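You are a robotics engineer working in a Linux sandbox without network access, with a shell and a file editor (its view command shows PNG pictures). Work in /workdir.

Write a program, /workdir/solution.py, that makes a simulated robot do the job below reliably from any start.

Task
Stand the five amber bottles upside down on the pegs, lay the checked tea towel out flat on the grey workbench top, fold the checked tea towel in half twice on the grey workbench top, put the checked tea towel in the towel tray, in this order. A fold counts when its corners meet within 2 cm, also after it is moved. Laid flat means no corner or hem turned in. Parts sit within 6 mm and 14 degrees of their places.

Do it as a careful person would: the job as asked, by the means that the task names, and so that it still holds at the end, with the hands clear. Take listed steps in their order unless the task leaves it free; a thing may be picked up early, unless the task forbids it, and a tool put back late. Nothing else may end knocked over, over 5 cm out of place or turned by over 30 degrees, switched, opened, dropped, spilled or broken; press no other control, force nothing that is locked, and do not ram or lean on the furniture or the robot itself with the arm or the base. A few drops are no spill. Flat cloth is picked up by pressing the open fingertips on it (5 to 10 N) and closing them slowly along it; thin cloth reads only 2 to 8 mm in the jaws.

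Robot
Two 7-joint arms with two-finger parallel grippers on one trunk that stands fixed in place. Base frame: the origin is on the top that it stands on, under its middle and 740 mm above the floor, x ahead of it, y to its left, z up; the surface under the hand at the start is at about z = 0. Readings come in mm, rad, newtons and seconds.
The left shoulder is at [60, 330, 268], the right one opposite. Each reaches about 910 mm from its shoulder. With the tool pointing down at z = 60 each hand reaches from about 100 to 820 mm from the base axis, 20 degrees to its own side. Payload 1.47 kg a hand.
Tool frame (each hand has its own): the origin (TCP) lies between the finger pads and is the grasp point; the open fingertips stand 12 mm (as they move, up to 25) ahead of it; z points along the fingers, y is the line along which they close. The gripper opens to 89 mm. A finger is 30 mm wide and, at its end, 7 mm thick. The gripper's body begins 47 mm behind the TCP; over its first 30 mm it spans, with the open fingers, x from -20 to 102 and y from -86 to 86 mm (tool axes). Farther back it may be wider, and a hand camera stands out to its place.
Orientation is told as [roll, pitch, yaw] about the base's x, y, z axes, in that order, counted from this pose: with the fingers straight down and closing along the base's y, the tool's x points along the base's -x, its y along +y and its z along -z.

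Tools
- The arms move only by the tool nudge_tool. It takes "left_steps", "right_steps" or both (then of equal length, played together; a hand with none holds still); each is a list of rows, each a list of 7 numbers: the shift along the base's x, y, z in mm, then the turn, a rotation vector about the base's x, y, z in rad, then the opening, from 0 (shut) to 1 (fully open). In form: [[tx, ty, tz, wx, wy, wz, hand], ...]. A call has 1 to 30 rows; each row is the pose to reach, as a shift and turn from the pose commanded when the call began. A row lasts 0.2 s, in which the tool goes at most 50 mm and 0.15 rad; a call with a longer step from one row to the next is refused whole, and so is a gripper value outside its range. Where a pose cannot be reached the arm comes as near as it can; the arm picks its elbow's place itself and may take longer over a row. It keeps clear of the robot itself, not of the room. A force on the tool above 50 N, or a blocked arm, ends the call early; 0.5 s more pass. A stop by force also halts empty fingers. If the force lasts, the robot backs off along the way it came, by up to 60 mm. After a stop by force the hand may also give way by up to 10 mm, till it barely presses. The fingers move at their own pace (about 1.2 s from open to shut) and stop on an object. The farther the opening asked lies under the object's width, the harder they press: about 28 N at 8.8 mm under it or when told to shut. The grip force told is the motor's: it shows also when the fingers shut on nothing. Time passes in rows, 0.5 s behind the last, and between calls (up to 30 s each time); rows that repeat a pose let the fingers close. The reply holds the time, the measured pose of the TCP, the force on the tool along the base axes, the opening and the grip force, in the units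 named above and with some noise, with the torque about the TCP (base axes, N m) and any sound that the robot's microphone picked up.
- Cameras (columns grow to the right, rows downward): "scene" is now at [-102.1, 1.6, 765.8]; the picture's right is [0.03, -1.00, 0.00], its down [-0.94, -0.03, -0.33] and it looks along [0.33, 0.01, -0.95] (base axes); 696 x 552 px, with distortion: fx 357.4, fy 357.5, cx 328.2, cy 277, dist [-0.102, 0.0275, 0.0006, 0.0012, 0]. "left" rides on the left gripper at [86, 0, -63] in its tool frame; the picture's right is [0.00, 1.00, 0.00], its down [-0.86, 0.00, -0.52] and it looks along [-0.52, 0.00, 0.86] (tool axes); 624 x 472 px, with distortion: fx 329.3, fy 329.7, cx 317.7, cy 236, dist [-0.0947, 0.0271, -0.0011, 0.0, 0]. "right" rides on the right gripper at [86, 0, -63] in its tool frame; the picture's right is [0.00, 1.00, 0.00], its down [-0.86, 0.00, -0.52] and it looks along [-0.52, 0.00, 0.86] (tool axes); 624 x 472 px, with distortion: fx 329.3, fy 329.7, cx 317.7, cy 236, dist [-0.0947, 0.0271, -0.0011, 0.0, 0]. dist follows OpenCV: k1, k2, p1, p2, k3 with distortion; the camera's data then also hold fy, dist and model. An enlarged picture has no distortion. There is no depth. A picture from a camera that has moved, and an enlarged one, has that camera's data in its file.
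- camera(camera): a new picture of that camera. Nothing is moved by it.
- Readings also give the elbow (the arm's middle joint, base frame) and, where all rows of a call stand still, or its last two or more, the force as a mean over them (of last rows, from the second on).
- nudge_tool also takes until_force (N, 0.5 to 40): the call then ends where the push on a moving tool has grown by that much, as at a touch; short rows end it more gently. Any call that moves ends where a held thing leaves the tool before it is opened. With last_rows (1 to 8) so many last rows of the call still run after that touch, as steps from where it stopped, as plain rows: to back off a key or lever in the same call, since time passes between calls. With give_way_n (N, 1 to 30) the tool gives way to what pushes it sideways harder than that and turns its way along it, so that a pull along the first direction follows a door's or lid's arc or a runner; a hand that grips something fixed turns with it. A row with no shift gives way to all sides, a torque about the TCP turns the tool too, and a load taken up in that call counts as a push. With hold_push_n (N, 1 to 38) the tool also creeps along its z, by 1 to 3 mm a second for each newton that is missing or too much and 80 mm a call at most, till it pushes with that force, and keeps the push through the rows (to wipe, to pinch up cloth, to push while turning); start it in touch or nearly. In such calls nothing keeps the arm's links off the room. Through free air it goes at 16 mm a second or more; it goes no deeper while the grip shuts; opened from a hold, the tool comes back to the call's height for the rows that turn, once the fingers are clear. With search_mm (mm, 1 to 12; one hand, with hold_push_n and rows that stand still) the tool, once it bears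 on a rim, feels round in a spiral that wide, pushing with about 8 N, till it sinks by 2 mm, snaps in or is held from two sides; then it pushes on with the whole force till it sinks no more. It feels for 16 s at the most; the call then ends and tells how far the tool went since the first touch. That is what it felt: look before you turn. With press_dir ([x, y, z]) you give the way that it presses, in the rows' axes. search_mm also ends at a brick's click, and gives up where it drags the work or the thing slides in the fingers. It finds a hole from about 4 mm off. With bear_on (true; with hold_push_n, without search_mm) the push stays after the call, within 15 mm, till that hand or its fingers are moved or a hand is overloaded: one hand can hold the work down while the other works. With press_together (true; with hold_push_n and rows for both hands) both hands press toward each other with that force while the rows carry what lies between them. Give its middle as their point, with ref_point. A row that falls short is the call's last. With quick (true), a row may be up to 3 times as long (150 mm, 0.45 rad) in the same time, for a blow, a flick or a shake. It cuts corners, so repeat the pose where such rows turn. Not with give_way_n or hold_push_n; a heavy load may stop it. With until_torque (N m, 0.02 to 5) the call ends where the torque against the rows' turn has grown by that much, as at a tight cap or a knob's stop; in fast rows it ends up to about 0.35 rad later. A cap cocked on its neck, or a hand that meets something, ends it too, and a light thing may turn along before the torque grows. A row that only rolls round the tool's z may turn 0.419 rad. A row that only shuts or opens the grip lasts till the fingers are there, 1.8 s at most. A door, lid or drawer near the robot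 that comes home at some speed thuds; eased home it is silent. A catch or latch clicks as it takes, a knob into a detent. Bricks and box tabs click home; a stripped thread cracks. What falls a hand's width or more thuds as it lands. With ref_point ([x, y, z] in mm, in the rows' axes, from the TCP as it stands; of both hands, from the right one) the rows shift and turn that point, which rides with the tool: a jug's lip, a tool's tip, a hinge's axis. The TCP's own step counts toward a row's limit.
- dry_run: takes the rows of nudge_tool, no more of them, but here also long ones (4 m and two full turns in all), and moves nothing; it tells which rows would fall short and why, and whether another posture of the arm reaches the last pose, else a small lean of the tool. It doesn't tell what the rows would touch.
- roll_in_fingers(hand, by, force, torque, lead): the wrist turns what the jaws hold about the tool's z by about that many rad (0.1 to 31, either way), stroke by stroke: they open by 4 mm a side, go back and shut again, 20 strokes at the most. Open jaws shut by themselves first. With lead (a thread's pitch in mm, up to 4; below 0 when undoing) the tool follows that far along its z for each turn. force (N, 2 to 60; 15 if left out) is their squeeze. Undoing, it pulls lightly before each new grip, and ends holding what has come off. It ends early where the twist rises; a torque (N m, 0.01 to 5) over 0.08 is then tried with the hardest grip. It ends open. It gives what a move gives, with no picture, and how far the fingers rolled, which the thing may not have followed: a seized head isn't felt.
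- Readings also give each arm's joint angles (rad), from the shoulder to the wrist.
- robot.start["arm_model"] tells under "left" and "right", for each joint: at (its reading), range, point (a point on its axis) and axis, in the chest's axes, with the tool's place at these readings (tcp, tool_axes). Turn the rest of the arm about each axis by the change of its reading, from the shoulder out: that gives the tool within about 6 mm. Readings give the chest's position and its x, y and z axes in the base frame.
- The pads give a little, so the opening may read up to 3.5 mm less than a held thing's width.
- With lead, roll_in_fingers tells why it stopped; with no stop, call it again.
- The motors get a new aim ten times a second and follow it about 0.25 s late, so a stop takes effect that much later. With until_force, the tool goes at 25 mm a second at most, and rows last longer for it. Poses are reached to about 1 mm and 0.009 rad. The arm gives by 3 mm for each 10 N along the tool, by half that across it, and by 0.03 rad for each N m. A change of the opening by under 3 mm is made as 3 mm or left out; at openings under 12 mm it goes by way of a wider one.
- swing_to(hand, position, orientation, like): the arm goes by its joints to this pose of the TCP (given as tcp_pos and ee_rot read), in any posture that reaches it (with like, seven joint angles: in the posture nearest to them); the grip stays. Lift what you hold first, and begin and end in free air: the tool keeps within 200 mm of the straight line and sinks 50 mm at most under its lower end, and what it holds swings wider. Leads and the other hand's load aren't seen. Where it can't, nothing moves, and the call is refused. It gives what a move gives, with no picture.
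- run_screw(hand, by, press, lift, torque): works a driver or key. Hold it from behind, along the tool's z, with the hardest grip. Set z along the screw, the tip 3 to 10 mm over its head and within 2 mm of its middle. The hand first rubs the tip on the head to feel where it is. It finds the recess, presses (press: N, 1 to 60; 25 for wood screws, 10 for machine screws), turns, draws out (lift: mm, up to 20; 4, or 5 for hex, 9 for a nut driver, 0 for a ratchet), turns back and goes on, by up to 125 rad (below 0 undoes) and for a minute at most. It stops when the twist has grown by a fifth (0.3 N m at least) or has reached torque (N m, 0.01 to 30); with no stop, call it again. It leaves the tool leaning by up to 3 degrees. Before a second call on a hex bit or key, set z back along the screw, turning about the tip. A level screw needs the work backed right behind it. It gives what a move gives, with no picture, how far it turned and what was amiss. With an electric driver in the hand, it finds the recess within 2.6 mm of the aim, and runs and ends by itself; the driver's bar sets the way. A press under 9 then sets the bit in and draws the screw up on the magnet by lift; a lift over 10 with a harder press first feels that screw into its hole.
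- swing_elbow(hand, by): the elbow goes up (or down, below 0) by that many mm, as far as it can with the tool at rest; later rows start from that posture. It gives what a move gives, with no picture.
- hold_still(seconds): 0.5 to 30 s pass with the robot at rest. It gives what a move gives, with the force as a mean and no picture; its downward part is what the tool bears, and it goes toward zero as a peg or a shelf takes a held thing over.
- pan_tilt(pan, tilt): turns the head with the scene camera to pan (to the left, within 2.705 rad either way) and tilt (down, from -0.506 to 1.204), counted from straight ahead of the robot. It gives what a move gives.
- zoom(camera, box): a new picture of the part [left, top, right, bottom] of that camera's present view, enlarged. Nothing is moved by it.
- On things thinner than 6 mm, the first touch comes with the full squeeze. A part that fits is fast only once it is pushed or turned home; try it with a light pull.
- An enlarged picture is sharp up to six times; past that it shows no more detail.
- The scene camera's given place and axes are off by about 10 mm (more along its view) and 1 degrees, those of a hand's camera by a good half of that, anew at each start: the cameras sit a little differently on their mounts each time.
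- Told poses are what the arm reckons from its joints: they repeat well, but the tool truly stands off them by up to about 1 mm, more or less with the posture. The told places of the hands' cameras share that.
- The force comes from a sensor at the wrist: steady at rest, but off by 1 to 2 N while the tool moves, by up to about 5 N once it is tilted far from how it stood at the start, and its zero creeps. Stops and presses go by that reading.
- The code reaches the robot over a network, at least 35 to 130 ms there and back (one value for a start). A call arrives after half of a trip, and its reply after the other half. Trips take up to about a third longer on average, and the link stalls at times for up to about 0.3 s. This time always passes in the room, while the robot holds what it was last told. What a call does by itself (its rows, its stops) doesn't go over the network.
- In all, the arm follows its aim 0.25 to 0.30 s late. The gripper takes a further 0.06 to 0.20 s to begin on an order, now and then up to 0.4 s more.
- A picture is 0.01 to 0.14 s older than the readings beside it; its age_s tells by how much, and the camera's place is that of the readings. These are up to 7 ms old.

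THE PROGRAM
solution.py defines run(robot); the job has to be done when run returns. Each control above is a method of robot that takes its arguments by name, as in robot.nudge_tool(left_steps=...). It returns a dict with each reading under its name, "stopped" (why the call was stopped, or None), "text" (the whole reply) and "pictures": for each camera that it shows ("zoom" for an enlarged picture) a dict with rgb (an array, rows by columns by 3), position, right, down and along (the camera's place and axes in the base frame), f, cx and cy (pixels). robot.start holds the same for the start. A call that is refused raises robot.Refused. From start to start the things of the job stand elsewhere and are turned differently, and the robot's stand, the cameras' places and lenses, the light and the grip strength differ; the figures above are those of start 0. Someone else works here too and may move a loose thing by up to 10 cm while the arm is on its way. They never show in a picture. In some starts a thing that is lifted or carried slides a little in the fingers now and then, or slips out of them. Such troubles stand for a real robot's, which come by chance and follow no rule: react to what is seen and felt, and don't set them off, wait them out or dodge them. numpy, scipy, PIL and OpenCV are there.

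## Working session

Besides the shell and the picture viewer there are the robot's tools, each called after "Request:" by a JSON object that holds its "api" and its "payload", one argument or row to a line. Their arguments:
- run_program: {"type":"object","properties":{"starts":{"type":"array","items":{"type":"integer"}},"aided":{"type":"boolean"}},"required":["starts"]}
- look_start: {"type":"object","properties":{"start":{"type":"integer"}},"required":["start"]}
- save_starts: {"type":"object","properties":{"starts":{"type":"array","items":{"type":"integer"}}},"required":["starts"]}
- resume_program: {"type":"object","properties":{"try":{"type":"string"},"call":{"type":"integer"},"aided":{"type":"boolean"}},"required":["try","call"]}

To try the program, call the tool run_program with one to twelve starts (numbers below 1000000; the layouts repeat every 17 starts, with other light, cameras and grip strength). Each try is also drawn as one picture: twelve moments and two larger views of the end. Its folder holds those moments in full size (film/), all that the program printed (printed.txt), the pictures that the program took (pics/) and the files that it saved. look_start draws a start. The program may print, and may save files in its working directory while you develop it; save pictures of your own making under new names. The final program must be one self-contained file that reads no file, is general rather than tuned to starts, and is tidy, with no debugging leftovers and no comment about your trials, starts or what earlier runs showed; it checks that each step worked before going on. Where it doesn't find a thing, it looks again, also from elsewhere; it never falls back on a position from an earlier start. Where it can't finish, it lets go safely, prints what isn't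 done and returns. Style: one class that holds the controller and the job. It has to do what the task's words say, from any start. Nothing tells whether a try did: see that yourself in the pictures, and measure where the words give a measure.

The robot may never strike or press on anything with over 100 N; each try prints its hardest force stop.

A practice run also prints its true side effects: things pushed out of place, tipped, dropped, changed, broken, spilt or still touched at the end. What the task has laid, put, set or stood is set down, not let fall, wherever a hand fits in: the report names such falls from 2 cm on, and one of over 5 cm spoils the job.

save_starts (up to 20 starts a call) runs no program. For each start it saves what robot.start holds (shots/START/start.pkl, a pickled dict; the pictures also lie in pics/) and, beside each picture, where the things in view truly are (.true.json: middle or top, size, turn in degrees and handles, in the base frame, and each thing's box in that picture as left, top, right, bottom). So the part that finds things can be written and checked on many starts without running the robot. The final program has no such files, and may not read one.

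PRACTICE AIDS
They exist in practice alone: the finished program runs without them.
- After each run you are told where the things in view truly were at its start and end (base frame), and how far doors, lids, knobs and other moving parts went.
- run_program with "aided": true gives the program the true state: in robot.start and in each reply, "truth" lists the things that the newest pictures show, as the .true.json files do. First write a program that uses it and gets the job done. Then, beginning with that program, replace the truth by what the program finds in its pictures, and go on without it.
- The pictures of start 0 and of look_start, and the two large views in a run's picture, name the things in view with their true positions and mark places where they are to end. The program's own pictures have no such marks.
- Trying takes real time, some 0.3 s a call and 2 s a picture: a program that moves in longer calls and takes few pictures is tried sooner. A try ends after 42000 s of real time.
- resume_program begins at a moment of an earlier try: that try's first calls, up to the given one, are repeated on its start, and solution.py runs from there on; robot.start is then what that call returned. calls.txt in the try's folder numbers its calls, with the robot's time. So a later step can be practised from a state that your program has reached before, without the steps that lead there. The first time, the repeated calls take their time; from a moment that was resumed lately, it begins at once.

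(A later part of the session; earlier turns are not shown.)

```bash
cd /workdir; cat src/g_job.py src/b_cloth.py src/z_dev.py src/x4.py src/x5.py build.sh
```

```text
    # ------------------------------------------------------------ the job

    def towel_state(self, towel, highest):
        """How far the towel has come, judged by its outline, but no further than highest."""
        corners, missing = fit_sheet(towel)
        right, far, left, near = side_lengths(corners)
        deep, wide = np.array([right, left]), np.array([far, near])
        square = abs(heading(corners[1] + corners[2] - corners[0] - corners[3]))
        in_lane = self.right_bound - 70 < corners[:, 1].min() and corners[:, 1].max() < self.left_bound() + 70

        def measures(depth, width):
            return np.all(np.abs(np.r_[deep - depth, wide - width] - 3) < 19)
        self.log("state", highest, corners.round().astype(int).tolist(), side_lengths(corners).round(1), missing.round(1).tolist())  # DEV
        box = np.sort(cv2.minAreaRect(towel["outline"].astype(np.float32))[1])
        turned = measures(TOWEL_WIDTH, TOWEL_LENGTH / 2)
        tests = {STOWED: np.all(np.abs(box - [TOWEL_WIDTH / 2 + 5, TOWEL_LENGTH / 2 + 5]) < 18) and self.outside_tray(towel["outline"]).max() < 3,
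                 QUARTERED: in_lane and square < 0.3 and measures(TOWEL_WIDTH / 2, TOWEL_LENGTH / 2),
                 TURNED: in_lane and square < 0.2 and turned,
                 HALVED: in_lane and (turned or measures(TOWEL_LENGTH / 2, TOWEL_WIDTH)),
                 FLAT: in_lane and square < 0.3 and deep.min() > 0.965 * TOWEL_LENGTH and wide.min() > 0.96 * TOWEL_WIDTH and missing.max() < 10,
                 ROUGH: in_lane and square < 0.3 and deep.min() > 0.7 * TOWEL_LENGTH and far > 0.88 * TOWEL_WIDTH and missing[1:3].max() < 25,
                 CRUMPLED: True}
        return max(state for state, passed in tests.items() if passed and state <= highest)

    def handle_towel(self):
        """Looks at the towel and takes the next step from the state that it is in, till it lies folded in the tray."""
        steps = (self.spread, self.spread_again, self.fold_across, self.turn_towel, self.fold_along, self.stow)
        state, upset, rough_rounds = CRUMPLED, False, 0
        for _ in range(TOWEL_STEPS):
            try:
                if upset:
                    upset = False
                    self.put_down()
                self.park()
                towel = self.find_towel(self.tray[1], 7.0) if state == QUARTERED and self.find_tray() else self.find_towel()
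                state = self.towel_state(towel, max(state + 1, FLAT))
                rough_rounds = rough_rounds + 1 if state == ROUGH else 0
                if rough_rounds > 3:
                    state, rough_rounds = CRUMPLED, 0
                self.log("STATE", state)  # DEV
                if state == STOWED:
                    return
                if state in (CRUMPLED, HALVED) and self.widen_lane():
                    towel = self.find_towel()
                steps[state](towel)
            except self.troubles as trouble:
                print("trying again, as", trouble)
                self.log("TROUBLE", str(trouble)[:150])  # DEV
                upset = True
        raise RuntimeError("the towel is not folded and in the tray")

    def tidy_up(self):
        """Sets down what the hands still hold, takes them clear, and slides the tray back if it had to make way."""
        for hand in HANDS:
            if self.holds_bottle(hand):
                self.lay_down(hand)
        if any(self.holds(hand) for hand in HANDS):
            self.put_down()
        self.park()
        if self.tray_shift.any():
            self.return_tray(-np.inf)

    def work(self):
        """Takes the job's steps in their order; where one can't be finished, it says what isn't done."""
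        undone = ["standing the bottles on the pegs", "spreading, folding and stowing the towel", "tidying up"]
        try:
            self.calibrate_head() or self.calibrate_head()
            self.stand_bottles()
            undone.pop(0)
            self.survey_bench()
            self.handle_towel()
            undone.pop(0)
        except self.troubles as trouble:
            print("stopped, as", trouble)
            self.log("STOPPED", str(trouble)[:150])  # DEV
        try:
            self.tidy_up()
            undone.pop()
        except self.troubles as trouble:
            print("stopped, as", trouble)
        print("not done: " + "; ".join(undone) if undone else "done")


# ---------------------------------------------------------------- the bench seen from above

def plan_view(view, z=0.0):
    """The picture laid on the level z, one pixel to the mm: columns along x and rows along y from PLAN_ORIGIN."""
    x, y = np.meshgrid(*[start + np.arange(size) for start, size in zip(PLAN_ORIGIN, PLAN_SIZE)])
    pixels = project(view, np.dstack([x, y, np.full(x.shape, z)]))
    return cv2.remap(view["rgb"], pixels.astype(np.float32), None, cv2.INTER_LINEAR)


def bench_edge(plan, grey):
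    """The x at which the grey top ends and the warmer floor begins."""
    red, yellow, _ = tints(plan, grey, 1.5)
    warmth = np.clip(red + yellow, -0.1, 0.25)[plan[:, 400:570].min((1, 2)) > 20, 400:570]
    return 399.6 + np.median(ndimage.gaussian_filter(warmth, (6, 2), order=(0, 1)), 0).argmax()


def towel_view(plan, grey, edge):
    """The towel's outline, the distance to it and the redness of its pattern, or None where it isn't in view."""
    red, yellow, light = tints(plan, grey, 1.2)
    stripes = morph((red > 0.14) & (red - yellow > 0.15) & (light > -1.2) & ((red < 0.3) | (light > -0.75)), cv2.MORPH_OPEN, 1)
    groups = blobs(morph(stripes, cv2.MORPH_CLOSE, 8), 600)
    if not groups:
        return None
    core = np.zeros(red.shape, bool)
    core[tuple(groups[0].astype(int).T[::-1])] = True
    away, on_top = signed_distance(core), np.arange(PLAN_SIZE[0]) < edge - 2
    bare = (away > 40) & (away < 150) & on_top & (np.abs(red) < 0.04) & (np.abs(light) < 0.5)
    if bare.sum() > 2000:
        red, yellow, light = tints(plan, plan[bare].mean(0), 1.5)
    cloth = (red > np.maximum(0.025, 0.45 * cv2.dilate(red, disc(3)))) & (yellow < 0.5 * red + np.where(on_top, 0.045, 0.008))
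    cloth = morph(morph(cloth & (away < 46) & (light > -1.3), cv2.MORPH_OPEN, 1), cv2.MORPH_CLOSE, 4)
    cloth = morph(ndimage.binary_fill_holes(cloth), cv2.MORPH_OPEN, 3)
    cloth = ndimage.binary_propagation(core & cloth, mask=cloth)
    contours = cv2.findContours(cloth.astype(np.uint8), cv2.RETR_EXTERNAL, cv2.CHAIN_APPROX_NONE)[0]
    if not contours:
        return None
    outline = ndimage.gaussian_filter1d(max(contours, key=cv2.contourArea)[:, 0] + PLAN_ORIGIN, 1.0, axis=0, mode="wrap")
    run = np.cumsum(norm(outline - np.roll(outline, 1, 0)))
    outline = np.transpose([np.interp(np.arange(run[0], run[-1]), run, column) for column in outline.T])
    return dict(outline=outline, distance=signed_distance(cloth), red=red)


def crossing(first, second):
    """Where two lines (point, direction) meet."""
    return first[0] + first[1] * np.linalg.lstsq(np.c_[first[1], -second[1]], second[0] - first[0], rcond=None)[0][0]


def fit_line(points):
    line = cv2.fitLine(points.astype(np.float32), cv2.DIST_WELSCH, 3.0, 0.01, 0.01).ravel().astype(float)
    return line[2:], line[:2] * np.sign(line[:2] @ (points[-1] - points[0]) + 1e-9)


def outline_corners(towel, size=18):
    """The outline's corners as (doubt, tip, inward direction); a true corner of the cloth has little doubt.

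    It is square and sharp, the stripes run along its edges, and they don't cross at its very tip."""
    outline, red = towel["outline"], towel["red"]
    before, after = [unit(np.roll(outline, shift, 0) - outline) for shift in (size, -size)]
    sharp = np.sum(before * after, 1)
    slope = np.dot(np.dstack(np.gradient(np.clip(red, 0, 0.25))), [1j, 1]) * (towel["distance"] < -4)
    corners = []
    for i in np.flatnonzero((sharp == ndimage.maximum_filter1d(sharp, 31, mode="wrap")) & (sharp > -0.62)):
        arms = [fit_line(np.take(outline, i + way * np.arange(size // 2 - 5, size * 5 // 4), 0, mode="wrap")) for way in (1, -1)]
        inward = unit(arms[0][1] + arms[1][1])
        if sample(towel["distance"], (outline[[i]] + 8 * inward - PLAN_ORIGIN))[0] > 0:
            continue
        blunt = min(norm(crossing(*arms) - outline[i]) * 18 / size, 9)
        tip = outline[i] - min(blunt, 3) * inward
        column, row = np.maximum(tip + 24 * inward - PLAN_ORIGIN - 24, 0).astype(int)
        patch = slope[row:row + 48, column:column + 48]
        askew = abs(wrap(np.angle(np.sum(np.abs(patch) ** 2 * np.exp(4j * np.angle(patch)))) - 4 * heading(inward) - PI)) / 4
        crossed = sample(red, tip + np.outer([5, 8, 11], inward) - PLAN_ORIGIN).max() > 0.4
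        corners.append((abs(arms[0][1] @ arms[1][1]) / 0.35 + max(0, blunt - 2.5) / 2 + askew / 0.25 + 2 * crossed, tip, heading(inward)))
    return sorted(corners, key=lambda corner: corner[0])


def flap_tips(towel, holder):
    """The corners (doubt, tip, inward direction), also curled ones, that lie free at the end of a short side from a held one."""
    tips = []
    for doubt, tip, inward in outline_corners(towel) + [(doubt + 0.9, *corner) for doubt, *corner in outline_corners(towel, 50)]:
        bearing, length = wrap(heading(holder - tip) - inward), norm(holder - tip)
        beside = tip + np.outer(np.arange(25, 80, 5), toward(inward - np.sign(bearing) * (PI / 4 + 0.25)))
        crowded = np.mean(sample(towel["distance"], beside - PLAN_ORIGIN) < 0)
        if tip[0] < holder[0] - 70 and 160 < length < 275:
            tips.append((doubt + 3 * crowded + max(0, 225 - length) / 30 + max(0, abs(abs(bearing) - PI / 4) - 0.25) / 0.15, tip, inward))
    return tips


def fit_sheet(towel):
    """The corners (near right, far right, far left, near left) where the straight sides of a spread or folded towel
    meet, and how far each lies outside the cloth."""
    outline = towel["outline"]
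    angle = wrap(4 * np.radians(cv2.minAreaRect(outline.astype(np.float32))[2])) / 4
    tips = np.array([outline[(outline @ toward(angle + (2 * i - 3) * PI / 4)).argmax()] for i in range(4)])
    hull = cv2.convexHull(outline.astype(np.float32))
    outline = outline[[cv2.pointPolygonTest(hull, tuple(point), True) < 6 for point in outline.tolist()]]
    sides = []
    for start, end in zip(tips, np.roll(tips, -1, 0)):
        along = (outline - start) @ unit(end - start)
        near = (segment_distance(outline, start, end) < 30) & (along > 12) & (along < norm(end - start) - 12)
        sides.append(fit_line(outline[near]) if near.sum() > 10 else (start, unit(end - start)))
    corners = np.array([crossing(sides[i - 1], sides[i]) for i in range(4)])
    return corners, sample(towel["distance"], corners - PLAN_ORIGIN)


def side_lengths(corners):
    """Of the right, far, left and near side."""
    return norm(np.roll(corners, -1, 0) - corners)


def rim(towel, y, way):
    """The x of the towel's far (way 1) or near (way -1) edge at about this y."""
    outline = towel["outline"]
    rows = [outline[np.abs(outline[:, 1] - row) < 2, 0] for row in y + np.arange(-12, 13, 4)]
    ends = [way * (way * row).max() for row in rows if len(row)]
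    return np.median(ends) if ends else way * (way * outline[:, 0]).max()


def tray_rim(tray):
    """Points round the tray (x, y, angle of its long side), and the outward direction at each."""
    axes = np.array([toward(tray[2]), toward(tray[2] + PI / 2)])
    outward = np.repeat([[1, 0], [0, 1], [-1, 0], [0, -1]], 12, 0)
    points = (outward + outward[:, ::-1] * np.tile(np.linspace(-0.88, 0.88, 12), 4)[:, None]) * TRAY_SIZE / 2
    return tray[:2] + points @ axes, outward @ axes


def fit_tray(view, grey, start=None):
    """The place and angle of the blue-green tray, or None."""
    red, yellow, light = tints(view["rgb"], grey)
    teal = (red < np.minimum(-0.15, 0.5 * cv2.erode(red, disc(2)))) & (yellow > -0.25) & (yellow < 0.2) & (light > -1.6)
    spots = blobs(morph(teal, cv2.MORPH_OPEN, 2), 1500)
    if not spots:
        return None
    distance = signed_distance(morph(teal, cv2.MORPH_CLOSE, 2))

    def errors(tray):
        points, outward = tray_rim(tray)
        facing = np.sum(outward * (view["place"][:2] - points), 1) > 0
        points = np.c_[points, np.where(facing, 2, TRAY_HEIGHT - 1)]
        return sample(distance, project(view, points)) * ((points - view["place"]) @ view["axes"][:, 2]) / view["focus"][0]
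    middle = on_plane(view, spots[0], 10)[:, :2].mean(0) if start is None else start[:2]
    guesses = [np.r_[middle + (x, y), angle] for x in range(-96, 97, 12) for y in range(-96, 97, 12) for angle in np.arange(-0.7, 0.71, 0.1)]
    tray = robust_fit(errors, min(guesses, key=lambda guess: np.minimum(np.abs(errors(guess)), 12).sum()), [1, 1, 0.01], (4, 1.5))
    found = (np.abs(errors(tray)) < 3).reshape(4, 12).sum(1)
    return tray if min(found[::2].max(), found[1::2].max()) >= 5 and found.sum() >= 17 else None


# ======== development harness
import pickle, time, traceback
LOG, TAGS, BEGAN, MINUTES = [], [], time.time(), 165
np.set_printoptions(suppress=True, precision=3, linewidth=250)
def _log(self, *a):
    LOG.append('   ' + ' '.join(str(np.round(x, 2).tolist() if isinstance(x, (np.ndarray, float, np.floating)) or isinstance(x, list) and x and isinstance(x[0], float) else x) for x in a))
_call = Job.call
def _dev_call(self, name, **kw):
    t = time.time(); self.n = getattr(self, 'n', 0) + 1
    if t - BEGAN > 60 * MINUTES: raise TimeoutError('dev limit')
    r = _call(self, name, **kw)
    hs = [h for h in HANDS if h + '_steps' in kw or kw.get('hand') == h]
    who = [f.name for f in traceback.extract_stack()[:-1] if f.name not in ('go', 'attempt', 'rows', 'look', 'look_from', '<listcomp>', 'swing', 'grip', 'zoom', '<lambda>')][-1]
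    LOG.append('#%d %s %s t=%.1f r%.0f %s %s' % (self.n, who, name[:5], self.now['time'], time.time() - t, (r.get('stopped') or '')[:150],
               ' '.join('%s%s%s F%s w%s q%s' % (h[0], r[h + '_tcp_pos'], r[h + '_ee_rot'], r[h + '_ft_force'], r[h + '_gripper_width'], np.round(r[h + '_joint angles'], 2).tolist()) for h in hs)))
    for key in r:
        if 'sound' in key or 'hear' in key: LOG.append('   SOUND %s' % r[key])
    if r.get('pictures'):
        self.truth = r.get('truth', [])
        for c, p in r['pictures'].items():
            TAGS.append(dict(tag=getattr(self, 'tag', None) or who, n=self.n, cam=kw.get('camera'), truth=self.truth, err=self.camera_error[kw.get('camera')].copy(), pic={k: v for k, v in p.items() if k != 'rgb'},
                             rep={k: v for k, v in self.now.items() if k not in ('pictures', 'text', 'truth')}))
        self.tag = None
    return r
Job.log, Job.call = _log, _dev_call
ARM_MODEL = {'left': {'at': [1.06552, -0.39706, -0.3927, 2.11063, -0.15097, 1.4029, -2.41571], 'range': [[-3.05433, 3.05433], [-2.02458, 2.05949], [-3.05433, 3.05433], [-0.05236, 3.15905], [-3.05433, 3.05433], [-1.65806, 3.10669], [-3.05433, 3.05433]], 'point': [[60.0, 330.0, 0.0], [60.0, 330.0, 0.0], [5.2, 429.1, 270.2], [44.4, 399.7, 289.0], [314.2, 175.7, 307.1], [314.2, 175.7, 307.1], [371.0, 125.3, 210.1]], 'axis': [[0.0, 0.0, -1.0], [0.8751, 0.484, 0.0], [0.1872, -0.3384, -0.9222], [0.6377, 0.756, -0.148], [-0.7372, 0.6546, 0.1676], [0.664, 0.7477, 0.0003], [0.0001, -0.0005, 1.0]], 'slides': [False, False, False, False, False, False, False], 'tcp': [371.0, 125.4, 60.3], 'tool_axes': [[-1.0, 0.0004, 0.0001], [0.0004, 1.0, 0.0005], [-0.0001, 0.0005, -1.0]]}, 'right': {'at': [1.0081, -0.46548, -0.35867, 2.08445, -0.1576, 1.49802, -2.44224], 'range':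 [[-3.05433, 3.05433], [-2.02458, 2.05949], [-3.05433, 3.05433], [-0.05236, 3.15905], [-3.05433, 3.05433], [-1.65806, 3.10669], [-3.05433, 3.05433]], 'point': [[60.0, -330.0, 0.0], [60.0, -330.0, 0.0], [-10.2, -441.2, 261.9], [28.9, -413.9, 283.9], [303.0, -200.6, 335.3], [303.0, -200.6, 335.3], [361.2, -151.7, 238.2]], 'axis': [[0.0, 0.0, 1.0], [-0.8458, 0.5334, 0.0], [-0.2394, -0.3797, 0.8936], [-0.6247, 0.7648, 0.1576], [0.765, 0.6399, -0.073], [-0.6416, 0.7671, 0.001], [-0.0009, 0.0006, -1.0]], 'slides': [False, False, False, False, False, False, False], 'tcp': [361.1, -151.7, 88.4], 'tool_axes': [[-1.0, 0.0029, 0.0009], [0.0029, 1.0, 0.0006], [-0.0009, 0.0006, -1.0]]}}
def run(robot):
    robot.start.setdefault('arm_model', ARM_MODEL)
    job = Job(robot)
    try:
        experiment(job)
    except Exception:
        LOG.append(traceback.format_exc()); print(traceback.format_exc()[-400:])
    finally:
        open('log.txt', 'w').write('\n'.join(LOG) + '\n'); pickle.dump(TAGS, open('tags.pkl', 'wb'))
def experiment(job):
    """cloth only, rack from the truth"""
    job.calibrate_head()
    t = thing(job, 'rack') or [t for t in job.robot.start['truth'] if 'rack' in t['name']][0]
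    job.rack = np.array([*t['centre'][:2], 94, np.radians(t['yaw']), 0, 0]); job.filled = list(range(5))
    job.survey_bench()
    try: job.handle_towel()
    finally: job.tidy_up()
def experiment(job):
    job.work()
#!/bin/bash
# build.sh xN : development build with experiment xN
cd /workdir; cat src/[a-h]_*.py src/z_dev.py src/y_oracle.py src/$1.py > solution.py; python3 -m py_compile solution.py
```

```bash
cd /workdir; cat src/a_geo.py src/b_arm.py src/c_ctl.py
```

```text
"""Stands five bottles on the pegs of a draining rack, then spreads, folds and stows a checked tea towel.

Lengths are in mm, angles in rad, and places in the robot's base frame.
"""
import cv2
import numpy as np
from scipy import ndimage
from scipy.optimize import least_squares
from scipy.spatial.transform import Rotation

PI = np.pi
UP = np.array([0.0, 0.0, 1.0])
HANDS = ("left", "right")
SIDE = {"left": 1, "right": -1}
OTHER = {"left": "right", "right": "left"}
BASE = {"left": np.array([60.0, 330.0]), "right": np.array([60.0, -330.0])}
DOWN = np.diag([-1.0, 1.0, -1.0])
OPEN, ASTRIDE = 88.8, 42.0
BASE_RADIUS = 65.0
WIDE = {"left": (PI / 2, 0.0, 0.0), "right": (-PI / 2, -0.14, 0.0)}
NARROW = {"left": (-PI / 2, 0.15, 0.15), "right": (-PI / 2, 0.38, 0.38)}
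CRUMPLED, ROUGH, FLAT, HALVED, TURNED, QUARTERED, STOWED = range(7)

BOTTLE_LENGTH, BOTTLE_RADIUS, LIP_RADIUS, NECK_RADIUS = 92.0, 17.8, 10.2, 8.7
PEG_LENGTH, PEG_RADIUS, PEG_PITCH = 56.0, 3.5, 52.0
BOARD_HEIGHT = 8.7
TRAY_SIZE, TRAY_HEIGHT = np.array([310.0, 250.0]), 25.0
TOWEL_LENGTH, TOWEL_WIDTH = 455.0, 314.0
LANE_WIDTH = 412.0
TOWEL_STEPS = 20
PLAN_ORIGIN, PLAN_SIZE = np.array([0.0, -600.0]), (660, 1300)
CAMERA_STEPS = [1, 1, 1, 0.004, 0.004, 0.004]
RACK_STEPS = [1, 1, 1, 0.01, 0.01, 0.01]


# ---------------------------------------------------------------- geometry

def unit(v):
    v = np.asarray(v, float)
    return v / np.maximum(np.linalg.norm(v, axis=-1, keepdims=True), 1e-9)


def norm(v):
    return np.linalg.norm(v, axis=-1)


def heading(v):
    return np.arctan2(v[1], v[0])


def toward(angle):
    return np.array([np.cos(angle), np.sin(angle)])


def wrap(angle):
    return (angle + PI) % (2 * PI) - PI


def turn(vector):
    return Rotation.from_rotvec(vector).as_matrix()


def turn_vector(matrix):
    return Rotation.from_matrix(matrix).as_rotvec()


def tool_axes(yaw, lean=(0.0, 0.0)):
    """Fingers down, turned by yaw, then leaning so that they point along lean by its length."""
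    return turn([lean[1], -lean[0], 0.0]) @ turn(UP * yaw) @ DOWN


def yaw_and_lean(axes):
    lean = unit(axes[:2, 2]) * np.arccos(np.clip(-axes[2, 2], -1, 1))
    return heading(-(tool_axes(0.0, lean) @ DOWN).T @ axes[:, 0]), lean


def finger_lead(width):
    """How far the fingertips stand ahead of the tool's centre at this opening."""
    return float(np.interp(width, [0, 40, 55, 70, 80, 89], [25, 24.5, 22.5, 19.3, 16, 12]))


def robust_fit(errors, guess, steps, widths=(3.0, 0.8)):
    """Least squares that gives less and less weight to outliers; steps are the unknowns' typical sizes."""
    guess, steps = np.asarray(guess, float), np.asarray(steps, float)
    x = np.full(len(guess), 100.0)
    for width in widths:
        x = least_squares(lambda x: errors(guess + (x - 100) * steps), x, loss="cauchy", f_scale=width,
                          diff_step=2e-3, max_nfev=30).x
    return guess + (x - 100) * steps


# ---------------------------------------------------------------- pictures

def corrected(view, error):
    """The view with its camera shifted and turned on its mount."""
    mount = view["mount"]
    return dict(view, place=view["place"] + mount @ error[:3], axes=turn(mount @ error[3:]) @ view["axes"])


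def project(view, points):
    q = (np.asarray(points, float) - view["place"]) @ view["axes"]
    x, y = [np.clip(q[..., i] / np.maximum(q[..., 2], 1.0), -2, 2) for i in (0, 1)]
    k1, k2, p1, p2, k3 = view["dist"]
    r = x * x + y * y
    gain = 1 + r * (k1 + r * (k2 + r * k3))
    return np.stack([x * gain + 2 * p1 * x * y + p2 * (r + 2 * x * x),
                     y * gain + 2 * p2 * x * y + p1 * (r + 2 * y * y)], -1) * view["focus"] + view["centre"]


def rays(view, pixels):
    flat = ((np.asarray(pixels, float) - view["centre"]) / view["focus"]).reshape(-1, 1, 2)
    xy = cv2.undistortPoints(flat, np.eye(3), view["dist"]).reshape(np.shape(pixels))
    return unit(np.concatenate([xy, np.ones_like(xy[..., :1])], -1) @ view["axes"].T)


def on_plane(view, pixels, z):
    ray = rays(view, pixels)
    return view["place"] + ray * (z - view["place"][2]) / np.minimum(ray[..., 2:], -0.02)


def in_picture(view, pixels, margin=0):
    return ((pixels >= margin) & (pixels <= np.array(view["rgb"].shape[1::-1]) - 1 - margin)).all(-1)


def sample(image, pixels):
    return ndimage.map_coordinates(image, [pixels[..., 1], pixels[..., 0]], order=1, mode="nearest")


def signed_distance(mask):
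    """Pixels to the mask's outline, negative inside."""
    mask = mask.astype(np.uint8)
    inside, outside = [cv2.distanceTransform(m, cv2.DIST_L2, 0) for m in (mask, 1 - mask)]
    return np.clip(np.where(mask > 0, 0.5 - inside, outside - 0.5), -200, 200)


def disc(radius):
    return cv2.getStructuringElement(cv2.MORPH_ELLIPSE, (2 * int(radius) + 1,) * 2)


def morph(mask, operation, radius):
    return cv2.morphologyEx(mask.astype(np.uint8), operation, disc(radius)) > 0


def blobs(mask, least):
    """The pixels (column, row) of each connected part with at least so many, the largest first."""
    count, labels, stats, _ = cv2.connectedComponentsWithStats(mask.astype(np.uint8))
    order = [i for i in 1 + np.argsort(-stats[1:count, 4]) if stats[i, 4] >= least]
    return [np.argwhere(labels == i)[:, ::-1].astype(float) for i in order]


def channels(rgb, blur=0.8):
    return cv2.split(cv2.GaussianBlur(rgb.astype(np.float32), (0, 0), blur) + 1.0)


def dark_mask(rgb):
    """Dark things, with their edges half way between them and what lies behind."""
    light = np.maximum.reduce(channels(rgb, 0.7))
    return light < np.clip((cv2.erode(light, disc(3)) + cv2.dilate(light, disc(3))) / 2, 62, 112)


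def peg_mask(rgb):
    r, g, b = channels(rgb, 0.7)
    green = (g - np.maximum(r, b)) / g
    return green > np.maximum(0.45 * cv2.dilate(green, disc(3)), 0.14)


def bottle_mask(rgb):
    r, g, b = channels(rgb, 1.2)
    dark = dark_mask(rgb)
    amber = dark & (r > 1.18 * g) & (r > g + 7) & (r - g > 1.6 * (g - b))
    return ndimage.binary_fill_holes(dark & morph(amber, cv2.MORPH_DILATE, 4))


def usual_grey(colours):
    """The middling colour of the bright, nearly grey ones among these."""
    colours = np.reshape(colours, (-1, 3)).astype(float)
    return np.median(colours[(np.ptp(colours, axis=1) < 0.3 * colours[:, 1]) & (colours[:, 1] > 60)], 0)


def tints(rgb, grey, blur=0.8):
    """How much redder than green, greener than blue and lighter each pixel is than the grey, as logarithms."""
    r, g, b = [np.log(channel / (level + 1)) for channel, level in zip(channels(rgb, blur), grey)]
    return r - g, g - b, g


def wood_mask(rgb, grey):
    red, yellow, light = tints(rgb, grey)
    return (red > 0.08) & (yellow > 0.17) & (yellow > 0.7 * red) & (light > -0.9)


def finger_outline():
    """Points on the edges of the open fingers that the hand camera sees against the room, in tool axes."""
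    y = OPEN / 2
    edges = [((10.6, y, 12), (-10.6, y, 12), 8), ((-14.6, y, 8), (-14.6, y, -12), 8),
             ((14.7, y + 7.8, 10), (14.7, y + 7.8, 1), 5), ((14.7, y + 8.9, -7), (14.7, y + 8.9, -16), 5),
             ((14.7, y + 3, 12.1), (14.7, y + 6, 12.1), 4)]
    points = np.vstack([np.linspace(*edge) for edge in edges])
    return np.vstack([points, points * [1, -1, 1]])


def fingertip_outline(eye):
    """Points on the outline of the open fingers' ends as seen from eye, all in tool axes."""
    points = []
    for side in (1, -1):
        corners = np.array([(way * x, side * (OPEN / 2 + y), z) for way in (1, -1) for y in (0, 7.25)
                            for x, z in ((11.9, 12), (14, 9.9), (14, -14))])
        across = np.linalg.svd([corners.mean(0) - eye])[2][1:]
        hull = corners[cv2.convexHull((1000 * unit(corners - eye) @ across.T).astype(np.float32), returnPoints=False).ravel()]
        points += [np.linspace(a, b, int(norm(a - b) / 3) + 2)[1:-1] for a, b in zip(hull, np.roll(hull, 1, 0)) if max(a[2], b[2]) > 0]
    points = np.vstack(points)
    return points[(np.abs(points[:, 1]) < OPEN / 2 + 1) | (points[:, 2] > 9)]


def lathe_outline(eye, foot, axis, sides, ends):
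    """Outline of a turned shape seen from eye; sides and ends are pairs of (distance along the axis, radius)."""
    along, radius = np.array(list(sides) + list(ends), float).T[:, :, None]
    middle = foot + along * axis
    across = unit(np.cross(axis, middle - eye))
    points = [middle[:-2] + sign * radius[:-2] * across[:-2] for sign in (1, -1)]
    for i, way in ((-2, -1), (-1, 1)):
        bulge = np.cross(axis, across[i]) * way * np.sign((middle[i] - eye) @ axis)
        points.append([middle[i] + radius[i] * (np.cos(a) * bulge + np.sin(a) * across[i]) for a in (-0.7, -0.35, 0, 0.35, 0.7)])
    return np.vstack(points)


def bottle_outline(eye, foot, axis, held=False):
    """A bottle's outline; of a held one only the part that stands clear of the fingers."""
    body = [(s, BOTTLE_RADIUS - 0.25) for s in np.linspace(36 if held else 5, 53, 6)]
    neck = [(77, NECK_RADIUS), (81, NECK_RADIUS), (87, LIP_RADIUS), (90, LIP_RADIUS)]
    points = lathe_outline(eye, foot, axis, body + neck, [(0.8, BOTTLE_RADIUS - 1), (BOTTLE_LENGTH - 0.4, LIP_RADIUS)])
    return np.delete(points, np.s_[-10:-5], 0) if held else points


def peg_outline(eye, tip, axis):
    sides = [(s - PEG_LENGTH, PEG_RADIUS) for s in (4, 13, 22, 31, 40, 48)]
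    return lathe_outline(eye, tip, axis, sides, [(-PEG_LENGTH, PEG_RADIUS), (-0.5, 1.2)])


def rack_frame(rack):
    """The five peg tips and the rack's axes (x along the row, z along the pegs) for (middle tip, yaw, lean)."""
    axes = turn([rack[5], -rack[4], 0.0]) @ turn(UP * rack[3])
    return rack[:3] + np.arange(-2, 3)[:, None] * PEG_PITCH * axes[:, 0], axes


def rack_block(rack):
    """The corners of the block that bears the pegs."""
    corners = [(x, y, z) for x in (-136, 136) for y in (-36, 36) for z in (-PEG_LENGTH - 30, -PEG_LENGTH)]
    return rack[:3] + corners @ rack_frame(rack)[1].T


def bottle_on_peg(rack, peg):
    """The foot and axis of a bottle that stands upside down on this peg."""
    tips, frame = rack_frame(rack)
    return tips[peg] + (BOTTLE_LENGTH - PEG_LENGTH) * frame[:, 2], -frame[:, 2]


# ---------------------------------------------------------------- the arm and the room that it needs

def arm_pose(arm, joints):
    """The tool's place and axes, and each joint's place and axis."""
    axes, shift, places, ways = np.eye(3), np.zeros(3), [], []
    for point, axis, step in zip(arm["point"], arm["axis"], turn(arm["axis"] * (joints - arm["at"])[:, None])):
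        places.append(axes @ point + shift)
        ways.append(axes @ axis)
        shift, axes = shift + axes @ (point - step @ point), axes @ step
    return axes @ arm["tcp"] + shift, axes @ arm["tool_axes"], np.array(places), np.array(ways)


def arm_follow(arm, joints, place, axes):
    """The nearest joint angles for a tool pose, and how far they miss it."""
    for _ in range(40):
        tcp, tool, places, ways = arm_pose(arm, joints)
        miss = np.r_[(place - tcp) / 300, turn_vector(axes @ tool.T)]
        if norm(miss) < 3e-3:
            break
        slope = np.vstack([np.cross(ways, tcp - places).T / 300, ways.T])
        step = slope.T @ np.linalg.solve(slope @ slope.T + 1e-3 * np.eye(6), miss)
        joints = joints + step * min(1.0, 0.2 / np.abs(step).max())
    return joints, 300 * norm(miss)


def elbow_room(arm, joints):
    """How many mm the upper arm keeps from the room behind the robot."""
    places, ways = arm_pose(arm, joints)[2:]
    return min(places[2, 0], places[3, 0] - 70 * abs(ways[3, 0])) + 157


def arm_margin(arm, joints):
    """Roughly how many mm a posture keeps from the joint limits, the arm's own column and the room behind it."""
    tcp, tool, places, _ = arm_pose(arm, joints)
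    limits = 300 * np.minimum(joints - arm["range"][:, 0], arm["range"][:, 1] - joints).min() - 15
    hand = np.vstack([tcp - np.outer([0, 100, 180, 250], tool[:, 2]), places[5]])
    column = np.minimum(*[segment_distance(hand, places[1], end).min() for end in (places[1] * [1, 1, 0], places[2])])
    return min(limits, column - 135, elbow_room(arm, joints) - 20)


def usual_posture(hand, place, axes):
    azimuth = heading(place[:2] - BASE[hand])
    twist = (yaw_and_lean(axes)[0] - azimuth) % (2 * PI) - PI
    return np.array([-SIDE[hand] * azimuth, -0.3, 0.0, 2.2, 0.0, 1.3, SIDE[hand] * twist])


def segment_distance(points, start, end):
    way = end - start
    share = np.clip((points - start) @ way / max(way @ way, 1e-9), 0, 1)
    return norm(points - start - share[..., None] * way)


def hand_balls(width):
    """Balls (x, y, z, radius) in tool axes that cover the hand; the first eighteen are the fingers."""
    y = width / 2
    fingers = [(x, side * (y + radius), z - back, radius) for x, z, radius in ((-11, 20, 4), (0, 9, 7), (11, 20, 4))
               for side in (1, -1) for back in (0, 18, 36)]
    pairs = [(0, max(y, 13) + 16, -38, 18), (0, max(y, 13) + 22, -62, 20), (0, 18, -62, 20), (0, 22, -105, 38), (0, 18, -140, 40),
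             (82, 8, -66, 20), (94, 8, -78, 20)]
    single = [(-45, 0, -115, 20), (50, 0, -105, 25), (0, 0, -190, 50), (0, 0, -250, 55)]
    return np.array(fingers + [(x, side * y, z, r) for x, y, z, r in pairs for side in (1, -1)] + single, float)


def clearance(place, axes, width, rack, bottles, cluttered=True):
    """The least gap between the hand and the rack, the bottles (foot, axis) and the top with what may lie on it."""
    balls = hand_balls(width)
    points = place + balls[:, :3] @ axes.T
    tips, frame = rack_frame(rack)
    block = np.abs((points - tips[2]) @ frame + [0, 0, PEG_LENGTH + 15]) - [135, 35, 15]
    gaps = [norm(np.maximum(block, 0))] + [segment_distance(points, t, t - PEG_LENGTH * frame[:, 2]) - PEG_RADIUS for t in tips]
    for foot, axis in bottles:
        gaps.append(segment_distance(points, foot + 8 * axis, foot + 52 * axis) - BOTTLE_RADIUS)
        gaps.append(segment_distance(points, foot + 60 * axis, foot + 88 * axis) - LIP_RADIUS)
    away = norm(points[:, None, :2] - np.array([*tips, *[foot for foot, _ in bottles]])[:, :2]).min(1)
    gaps = np.min(gaps, 0) - balls[:, 3]
    floor = points[:, 2] - balls[:, 3] - np.interp(away, [130, 190], [16, 70]) * cluttered
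    return min(gaps[:18].min() + 7, gaps[18:].min(), floor[18:].min())


def grasp_pose(foot, axis, tilt):
    """The hand over a lying bottle's foot, its fingers tilted toward the neck and its camera on that side."""
    axes = tool_axes(heading(axis) + PI, tilt * axis[:2])
    corner = foot + axis * (6 + 10 * np.tan(tilt)) - 9 * UP
    return corner - axes @ [-14.5, 0, 24.0], axes


def peg_pose(held, tip, along, approach):
    """The hand that stands a held bottle (foot and axis in tool axes) on a peg, pointing toward approach."""
    foot, axis = held
    ahead = np.r_[toward(approach), 0.0]
    across = unit(np.cross(along, ahead))
    closing = unit([0, 1, 0] - axis[1] * axis)
    axes = np.c_[-along, across, np.cross(-along, across)] @ np.c_[axis, closing, np.cross(axis, closing)].T
< truncated lines 350-357 >
...ces[5], places[3]), (places[2], places[1]), (places[1], places[1] * [1, 1, 0]))]
    return np.vstack([tcp + balls[:, :3] @ tool.T, *links]), np.r_[balls[:, 3], np.full(6, 55), np.full(12, 65)]


def arms_gap(arms, joints, widths):
    (left, left_radii), (right, right_radii) = [arm_balls(arms[hand], joints[hand], widths[hand]) for hand in HANDS]
    return (norm(left[:, None] - right) - left_radii[:, None] - right_radii).min()


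class Job:
    """The controller and the job."""

    def __init__(self, robot):
        self.robot = robot
        self.troubles = (RuntimeError, ValueError, cv2.error, robot.Refused)
        self.now = robot.start
        self.width = {hand: min(OPEN, self.now[hand + "_gripper_width"]) for hand in HANDS}
        self.camera_error = {camera: np.zeros(6) for camera in (*HANDS, "scene")}
        chest = np.array(self.now["chest position"], float)
        self.arms = {hand: dict(at=np.array(m["at"]), range=np.array(m["range"]), point=m["point"] + chest,
                                axis=unit(m["axis"]), tcp=m["tcp"] + chest,
                                tool_axes=Rotation.from_matrix(np.array(m["tool_axes"]).T).as_matrix())
                     for hand, m in ((hand, robot.start["arm_model"][hand]) for hand in HANDS)}
        self.head = self.grey = self.edge = None
        self.rack, self.filled = None, []
        self.bottles, self.spots, self.grasp = [], [], None
        self.tray, self.tray_shift = None, np.zeros(3)
        self.lane, self.right_bound = 0.0, None
        self.stance, self.sides, self.misses, self.hems_out = WIDE, None, 0, False

    # ------------------------------------------------------------ controller

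    def call(self, name, **arguments):
        reply = getattr(self.robot, name)(**arguments)
        if "left_tcp_pos" in reply:
            self.now = reply
        return reply

    def pose(self, hand):
        return (np.array(self.now[hand + "_tcp_pos"], float),
                Rotation.from_euler("xyz", self.now[hand + "_ee_rot"]).as_matrix() @ DOWN)

    def place(self, hand):
        return self.pose(hand)[0]

    def fingertips(self, hand):
        place, axes = self.pose(hand)
        return place + finger_lead(self.gap(hand)) * axes[:, 2]

    def joints(self, hand):
        return np.array(self.now[hand + "_joint angles"], float)

    def gap(self, hand):
        return self.now[hand + "_gripper_width"]

    def rows(self, options=None, **rows):
        """Plays rows of (shift, turn, opening in mm); tells whether they ran to their end."""
        steps = {hand + "_steps": [[*map(float, row[:6]), float(np.clip(row[6] / OPEN, 0, 1))] for row in table]
                 for hand, table in rows.items()}
        stopped = self.call("nudge_tool", **steps, **(options or {}))["stopped"]
        for hand, table in rows.items():
            self.width[hand] = table[-1][6]
        return not stopped

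    def trace(self, step, ways):
        """Cuts ways of (place, axes, opening) into rows; None keeps a value. The wrist never turns through its stop."""
        last, traced = {}, {hand: [] for hand in ways}
        for hand in ways:
            place, axes = self.pose(hand)
            yaw, lean = yaw_and_lean(axes)
            joints = self.joints(hand)
            near = heading(place[:2] - BASE[hand]) + PI + SIDE[hand] * (joints[6] + joints[4] * np.cos(joints[5]))
            last[hand] = np.r_[place, lean, near + wrap(yaw - near), self.width[hand]]
        for poses in zip(*ways.values()):
            goal = {hand: last[hand].copy() for hand in ways}
            for target, (hand, (place, axes, width)) in zip(goal.values(), zip(ways, poses)):
                if place is not None:
                    target[:3] = place
                if axes is not None:
                    yaw, target[3:5] = yaw_and_lean(axes)
                    near = heading(target[:2] - BASE[hand]) + PI
                    target[5] = near + wrap(yaw - near)
                if width is not None:
                    target[6] = last[hand][6] = width
            change = [goal[hand] - last[hand] for hand in ways]
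            count = int(max(max(norm(c[:3]) / step, (norm(c[3:5]) + abs(c[5]) * min(1, norm(c[3:5]))) / 0.14,
                                norm(c[3:6]) / 0.135) for c in change)) + 1
            for hand in ways:
                traced[hand] += [(s[:3], tool_axes(s[5], s[3:5]), s[6]) for s in np.linspace(last[hand], goal[hand], count + 1)[1:]]
            last = goal
        return traced

    def free_rows(self, hand, poses):
        """How many of these poses the arm can follow before its elbow drifts too far back."""
        joints = self.joints(hand)
        for count, (place, axes, _) in enumerate(poses):
            joints = arm_follow(self.arms[hand], joints, place, axes)[0]
            if elbow_room(self.arms[hand], joints) < 0:
                return count
        return len(poses)

    def keeps_apart(self, ways):
        """Whether the arms stay clear of each other along these poses."""
        joints, widths = {hand: self.joints(hand) for hand in HANDS}, {hand: self.gap(hand) for hand in HANDS}
        least = min(0.0, arms_gap(self.arms, joints, widths)) - 3
        for poses in zip(*ways.values()):
            for hand, (place, axes, width) in zip(ways, poses):
                joints[hand], widths[hand] = arm_follow(self.arms[hand], joints[hand], place, axes)[0], width
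            if arms_gap(self.arms, joints, widths) < least:
                self.log("too close")  # DEV
                return False
        return True

    def attempt(self, step=45, rest=0, options=None, **ways):
        """Moves the hands along their ways together; tells whether they got there."""
        left = {hand: poses + poses[-1:] * rest for hand, poses in self.trace(step, ways).items()}
        origin = {hand: self.pose(hand) for hand in ways}
        while any(left.values()):
            for hand in ways:
                if self.free_rows(hand, left[hand][:4]) < len(left[hand][:4]):
                    self.swing(hand, origin[hand])
            count = min(self.free_rows(hand, left[hand][:30]) for hand in ways)
            if count == 0 or not self.keeps_apart({hand: poses[:count] for hand, poses in left.items()}):
                return False
            rows = {hand: [[*(place - origin[hand][0]), *turn_vector(axes @ origin[hand][1].T), width]
                           for place, axes, width in poses[:count]] for hand, poses in left.items()}
            origin = {hand: poses[count - 1][:2] for hand, poses in left.items()}
            left = {hand: poses[count:] for hand, poses in left.items()}
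            if not self.rows(options, **rows) or any(norm(self.place(hand) - origin[hand][0]) > 15 for hand in ways):
                return False
        return True

    def go(self, step=45, rest=0, **ways):
        if not self.attempt(step, rest, **ways):
            raise RuntimeError(self.now["stopped"] or "a pose was out of reach")

    def raised(self, hand, by, width=None):
        return self.place(hand) + by * UP, None, width

    def grip(self, hand, width):
        self.rows(**{hand: [[0, 0, 0, 0, 0, 0, width]]})

    def over(self, hand, place, yaw, width=None, tuck=0.0):
        """A pose with the fingers as upright as the arm allows there."""
        place = np.array(place, float)
        out = place[:2] - BASE[hand]
        twist = np.clip((SIDE[hand] * (yaw - heading(out)) + 0.4) % (2 * PI) - 0.4, 0.55, 2 * PI - 0.55)
        near = np.interp(norm(out) + np.interp(place[2], [80, 180], [40, 0]), [110, 150, 200, 250, 300], [0.85, 0.72, 0.5, 0.25, 0])
        far = max(0.0, norm(out) - np.interp(place[2], [30, 200, 300, 400, 480, 560], [680, 650, 610, 530, 460, 350])) / 260
        return place, tool_axes(heading(out) + SIDE[hand] * twist, far * unit(out) - [near + tuck, 0]), width

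    def ascend(self, hands, height):
        """Lifts these hands straight to at least this height, leaning as the arms need it there."""
        ways = {}
        for hand in hands:
            place, axes = self.pose(hand)
            if place[2] < height - 10:
                ways[hand] = [self.raised(hand, min(40, height - place[2])), self.over(hand, [*place[:2], height], yaw_and_lean(axes)[0])]
        return not ways or self.attempt(40, **ways)

    def swing(self, hand, pose):
        """Goes to a pose by the joints, into the posture that the arm usually has there."""
        place, axes = pose[:2]
        like = self.posture(hand, place, axes)[0]
        goal = dict(hand=hand, position=place.tolist(), like=like.tolist(), orientation=Rotation.from_matrix(axes @ DOWN).as_euler("xyz").tolist())
        try:
            self.call("swing_to", **goal)
        except self.robot.Refused:
            if not self.contorted(hand):
                raise
            self.straighten(hand)
            self.call("swing_to", **goal)

    def attempt_swing(self, hand, pose):
        try:
            self.swing(hand, pose)
        except self.robot.Refused:
            return False
        return True

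    def contorted(self, hand):
        return abs(self.joints(hand)[4]) > 1.2 or self.joints(hand)[5] < 0.2

    def straighten(self, hand):
        """Holds the hand out high with its wrist straight, from where the wrist can bend either way."""
        self.log("straighten")  # DEV
        out = self.over(hand, [*(BASE[hand] + [470, 0]), 330], PI)
        self.attempt(**{hand: [self.raised(hand, max(0, 300 - self.place(hand)[2])), out]})
        self.raise_elbow(hand)
        self.attempt(**{hand: [(out[0] + [90, 0, 0], tool_axes(PI, np.array([1.0, 0.0])), None)]})

    def raise_elbow(self, *hands):
        """Brings an elbow that has drifted aside back over the arm, with the tool at rest."""
        for hand in hands:
            if abs(self.joints(hand)[2]) > 0.45:
                self.call("swing_elbow", hand=hand, by=200)

    def posture(self, hand, place, axes):
        """The arm's usual joint angles at this pose, and how far they miss it."""
        return arm_follow(self.arms[hand], usual_posture(hand, place, axes), place, axes)

    def reach_margin(self, hand, place, axes):
        """Roughly how many mm the arm has to spare at this pose, also toward the other arm."""
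        joints, miss = self.posture(hand, place, axes)
        gap = arms_gap(self.arms, {hand: joints, OTHER[hand]: self.joints(OTHER[hand])}, {**self.width, hand: 60})
        return min(arm_margin(self.arms[hand], joints), gap - 20) - 10 * max(0.0, miss - 1)

    # ------------------------------------------------------------ cameras

    def view(self, camera, picture):
        tcp, mount = (np.zeros(3), np.eye(3)) if camera == "scene" else self.pose(camera)
        return corrected(dict(rgb=picture["rgb"], place=np.array(picture["position"], float), tcp=tcp, mount=mount,
                              axes=np.array([picture["right"], picture["down"], picture["along"]], float).T,
                              focus=np.array([picture["f"], picture.get("fy", picture["f"])], float),
                              centre=np.array([picture["cx"], picture["cy"]], float),
                              dist=np.array(picture.get("dist", [0] * 5), float)), self.camera_error[camera])

    def look(self, camera):
        return self.view(camera, self.call("camera", camera=camera)["pictures"][camera])

    def zoom(self, points):
        """An enlarged view from the head that takes in these points."""
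        pixels = project(self.head, points)
        box = [*np.maximum(pixels.min(0), 0), *np.minimum(pixels.max(0), np.array(self.head["rgb"].shape[1::-1]) - 1)]
        return self.view("scene", self.call("zoom", camera="scene", box=[int(value) for value in box])["pictures"]["zoom"])

    def look_from(self, hand, place, yaw):
        self.go(rest=1, **{hand: [self.over(hand, place, yaw)]})
        return self.look(hand)

    def finger_errors(self, views):
        """How far the open fingers' outline lies off in these views, as a function of the camera's error."""
        distance = signed_distance(dark_mask(np.maximum.reduce([view["rgb"] for view in views])))
        view = views[-1]
        points = view["tcp"] + finger_outline() @ view["mount"].T

        def errors(error):
            if error.ndim > 1:
                return sample(distance, project(view, points - error[:, None] @ view["mount"].T))
            return np.r_[sample(distance, project(corrected(view, error), points)), error[:3] / 8, error[3:] / 0.004]
        return errors

    def calibrate(self, hand, views):
        """Finds where the hand's camera really sits from its own fingers; returns the views corrected."""
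        errors = self.finger_errors(views)
        shifts = np.mgrid[(slice(-18, 19, 1.5),) * 3].reshape(3, -1).T
        shift = shifts[np.minimum(np.abs(errors(shifts)), 8).sum(1).argmin()]
        error = robust_fit(errors, np.r_[shift, 0, 0, 0], CAMERA_STEPS)
        self.camera_error[hand] += error
        return [corrected(view, error) for view in views]

    def calibrate_head(self):
        """Finds where the head's camera really sits from the fingertips, shown to it at several places."""
        for hand in HANDS:
            self.swing(hand, self.over(hand, [470, SIDE[hand] * 340, 300], PI))
        self.head = self.look("scene")
        sights = []
        for x, y, z, tuck in ((470, 340, 200, 0.5), (250, 135, 160, 0.5), (480, 135, 160, 0.55), (590, 135, 50, 0.2)):
            self.go(rest=2, **{hand: [self.over(hand, [x, SIDE[hand] * y, z], PI, OPEN, tuck)] for hand in HANDS})
            for hand in HANDS:
                place, axes = self.pose(hand)
                view = self.zoom(place + [[-60, -90, 0], [60, 90, 0], [-60, 90, 0], [60, -90, 0]])
                points = place + fingertip_outline((view["place"] - place) @ axes) @ axes.T
                distance = signed_distance(dark_mask(view["rgb"])) * norm(place - view["place"]) / view["focus"][0]
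                sights.append((view, points, distance))
        self.go(**{hand: [self.raised(hand, 170)] for hand in HANDS})

        def errors(x):
            return np.concatenate([sample(distance, project(corrected(view, x[:6]), points)) - x[6] for view, points, distance in sights]
                                  + [x / [15, 15, 15, 0.03, 0.03, 0.03, 0.3]])
        shifts = np.mgrid[-36:37:3.0, -36:37:3.0, -20:21:10.0].reshape(3, -1).T
        costs = sum(np.minimum(np.abs(sample(distance, project(view, points - shifts[:, None]))), 7).sum(1) for view, points, distance in sights)
        x = robust_fit(errors, np.r_[shifts[costs.argmin()], 0, 0, 0, 0], CAMERA_STEPS + [0.3], (4, 1.5, 0.6))
        self.log("head", x[:3], 1000 * x[3:6], x[6], np.percentile(np.abs(errors(x)), [50, 80]))  # DEV
        self.camera_error["scene"] += x[:6]
        self.head = corrected(self.head, x[:6])
        return np.median(np.abs(errors(x))) < 1.0
```

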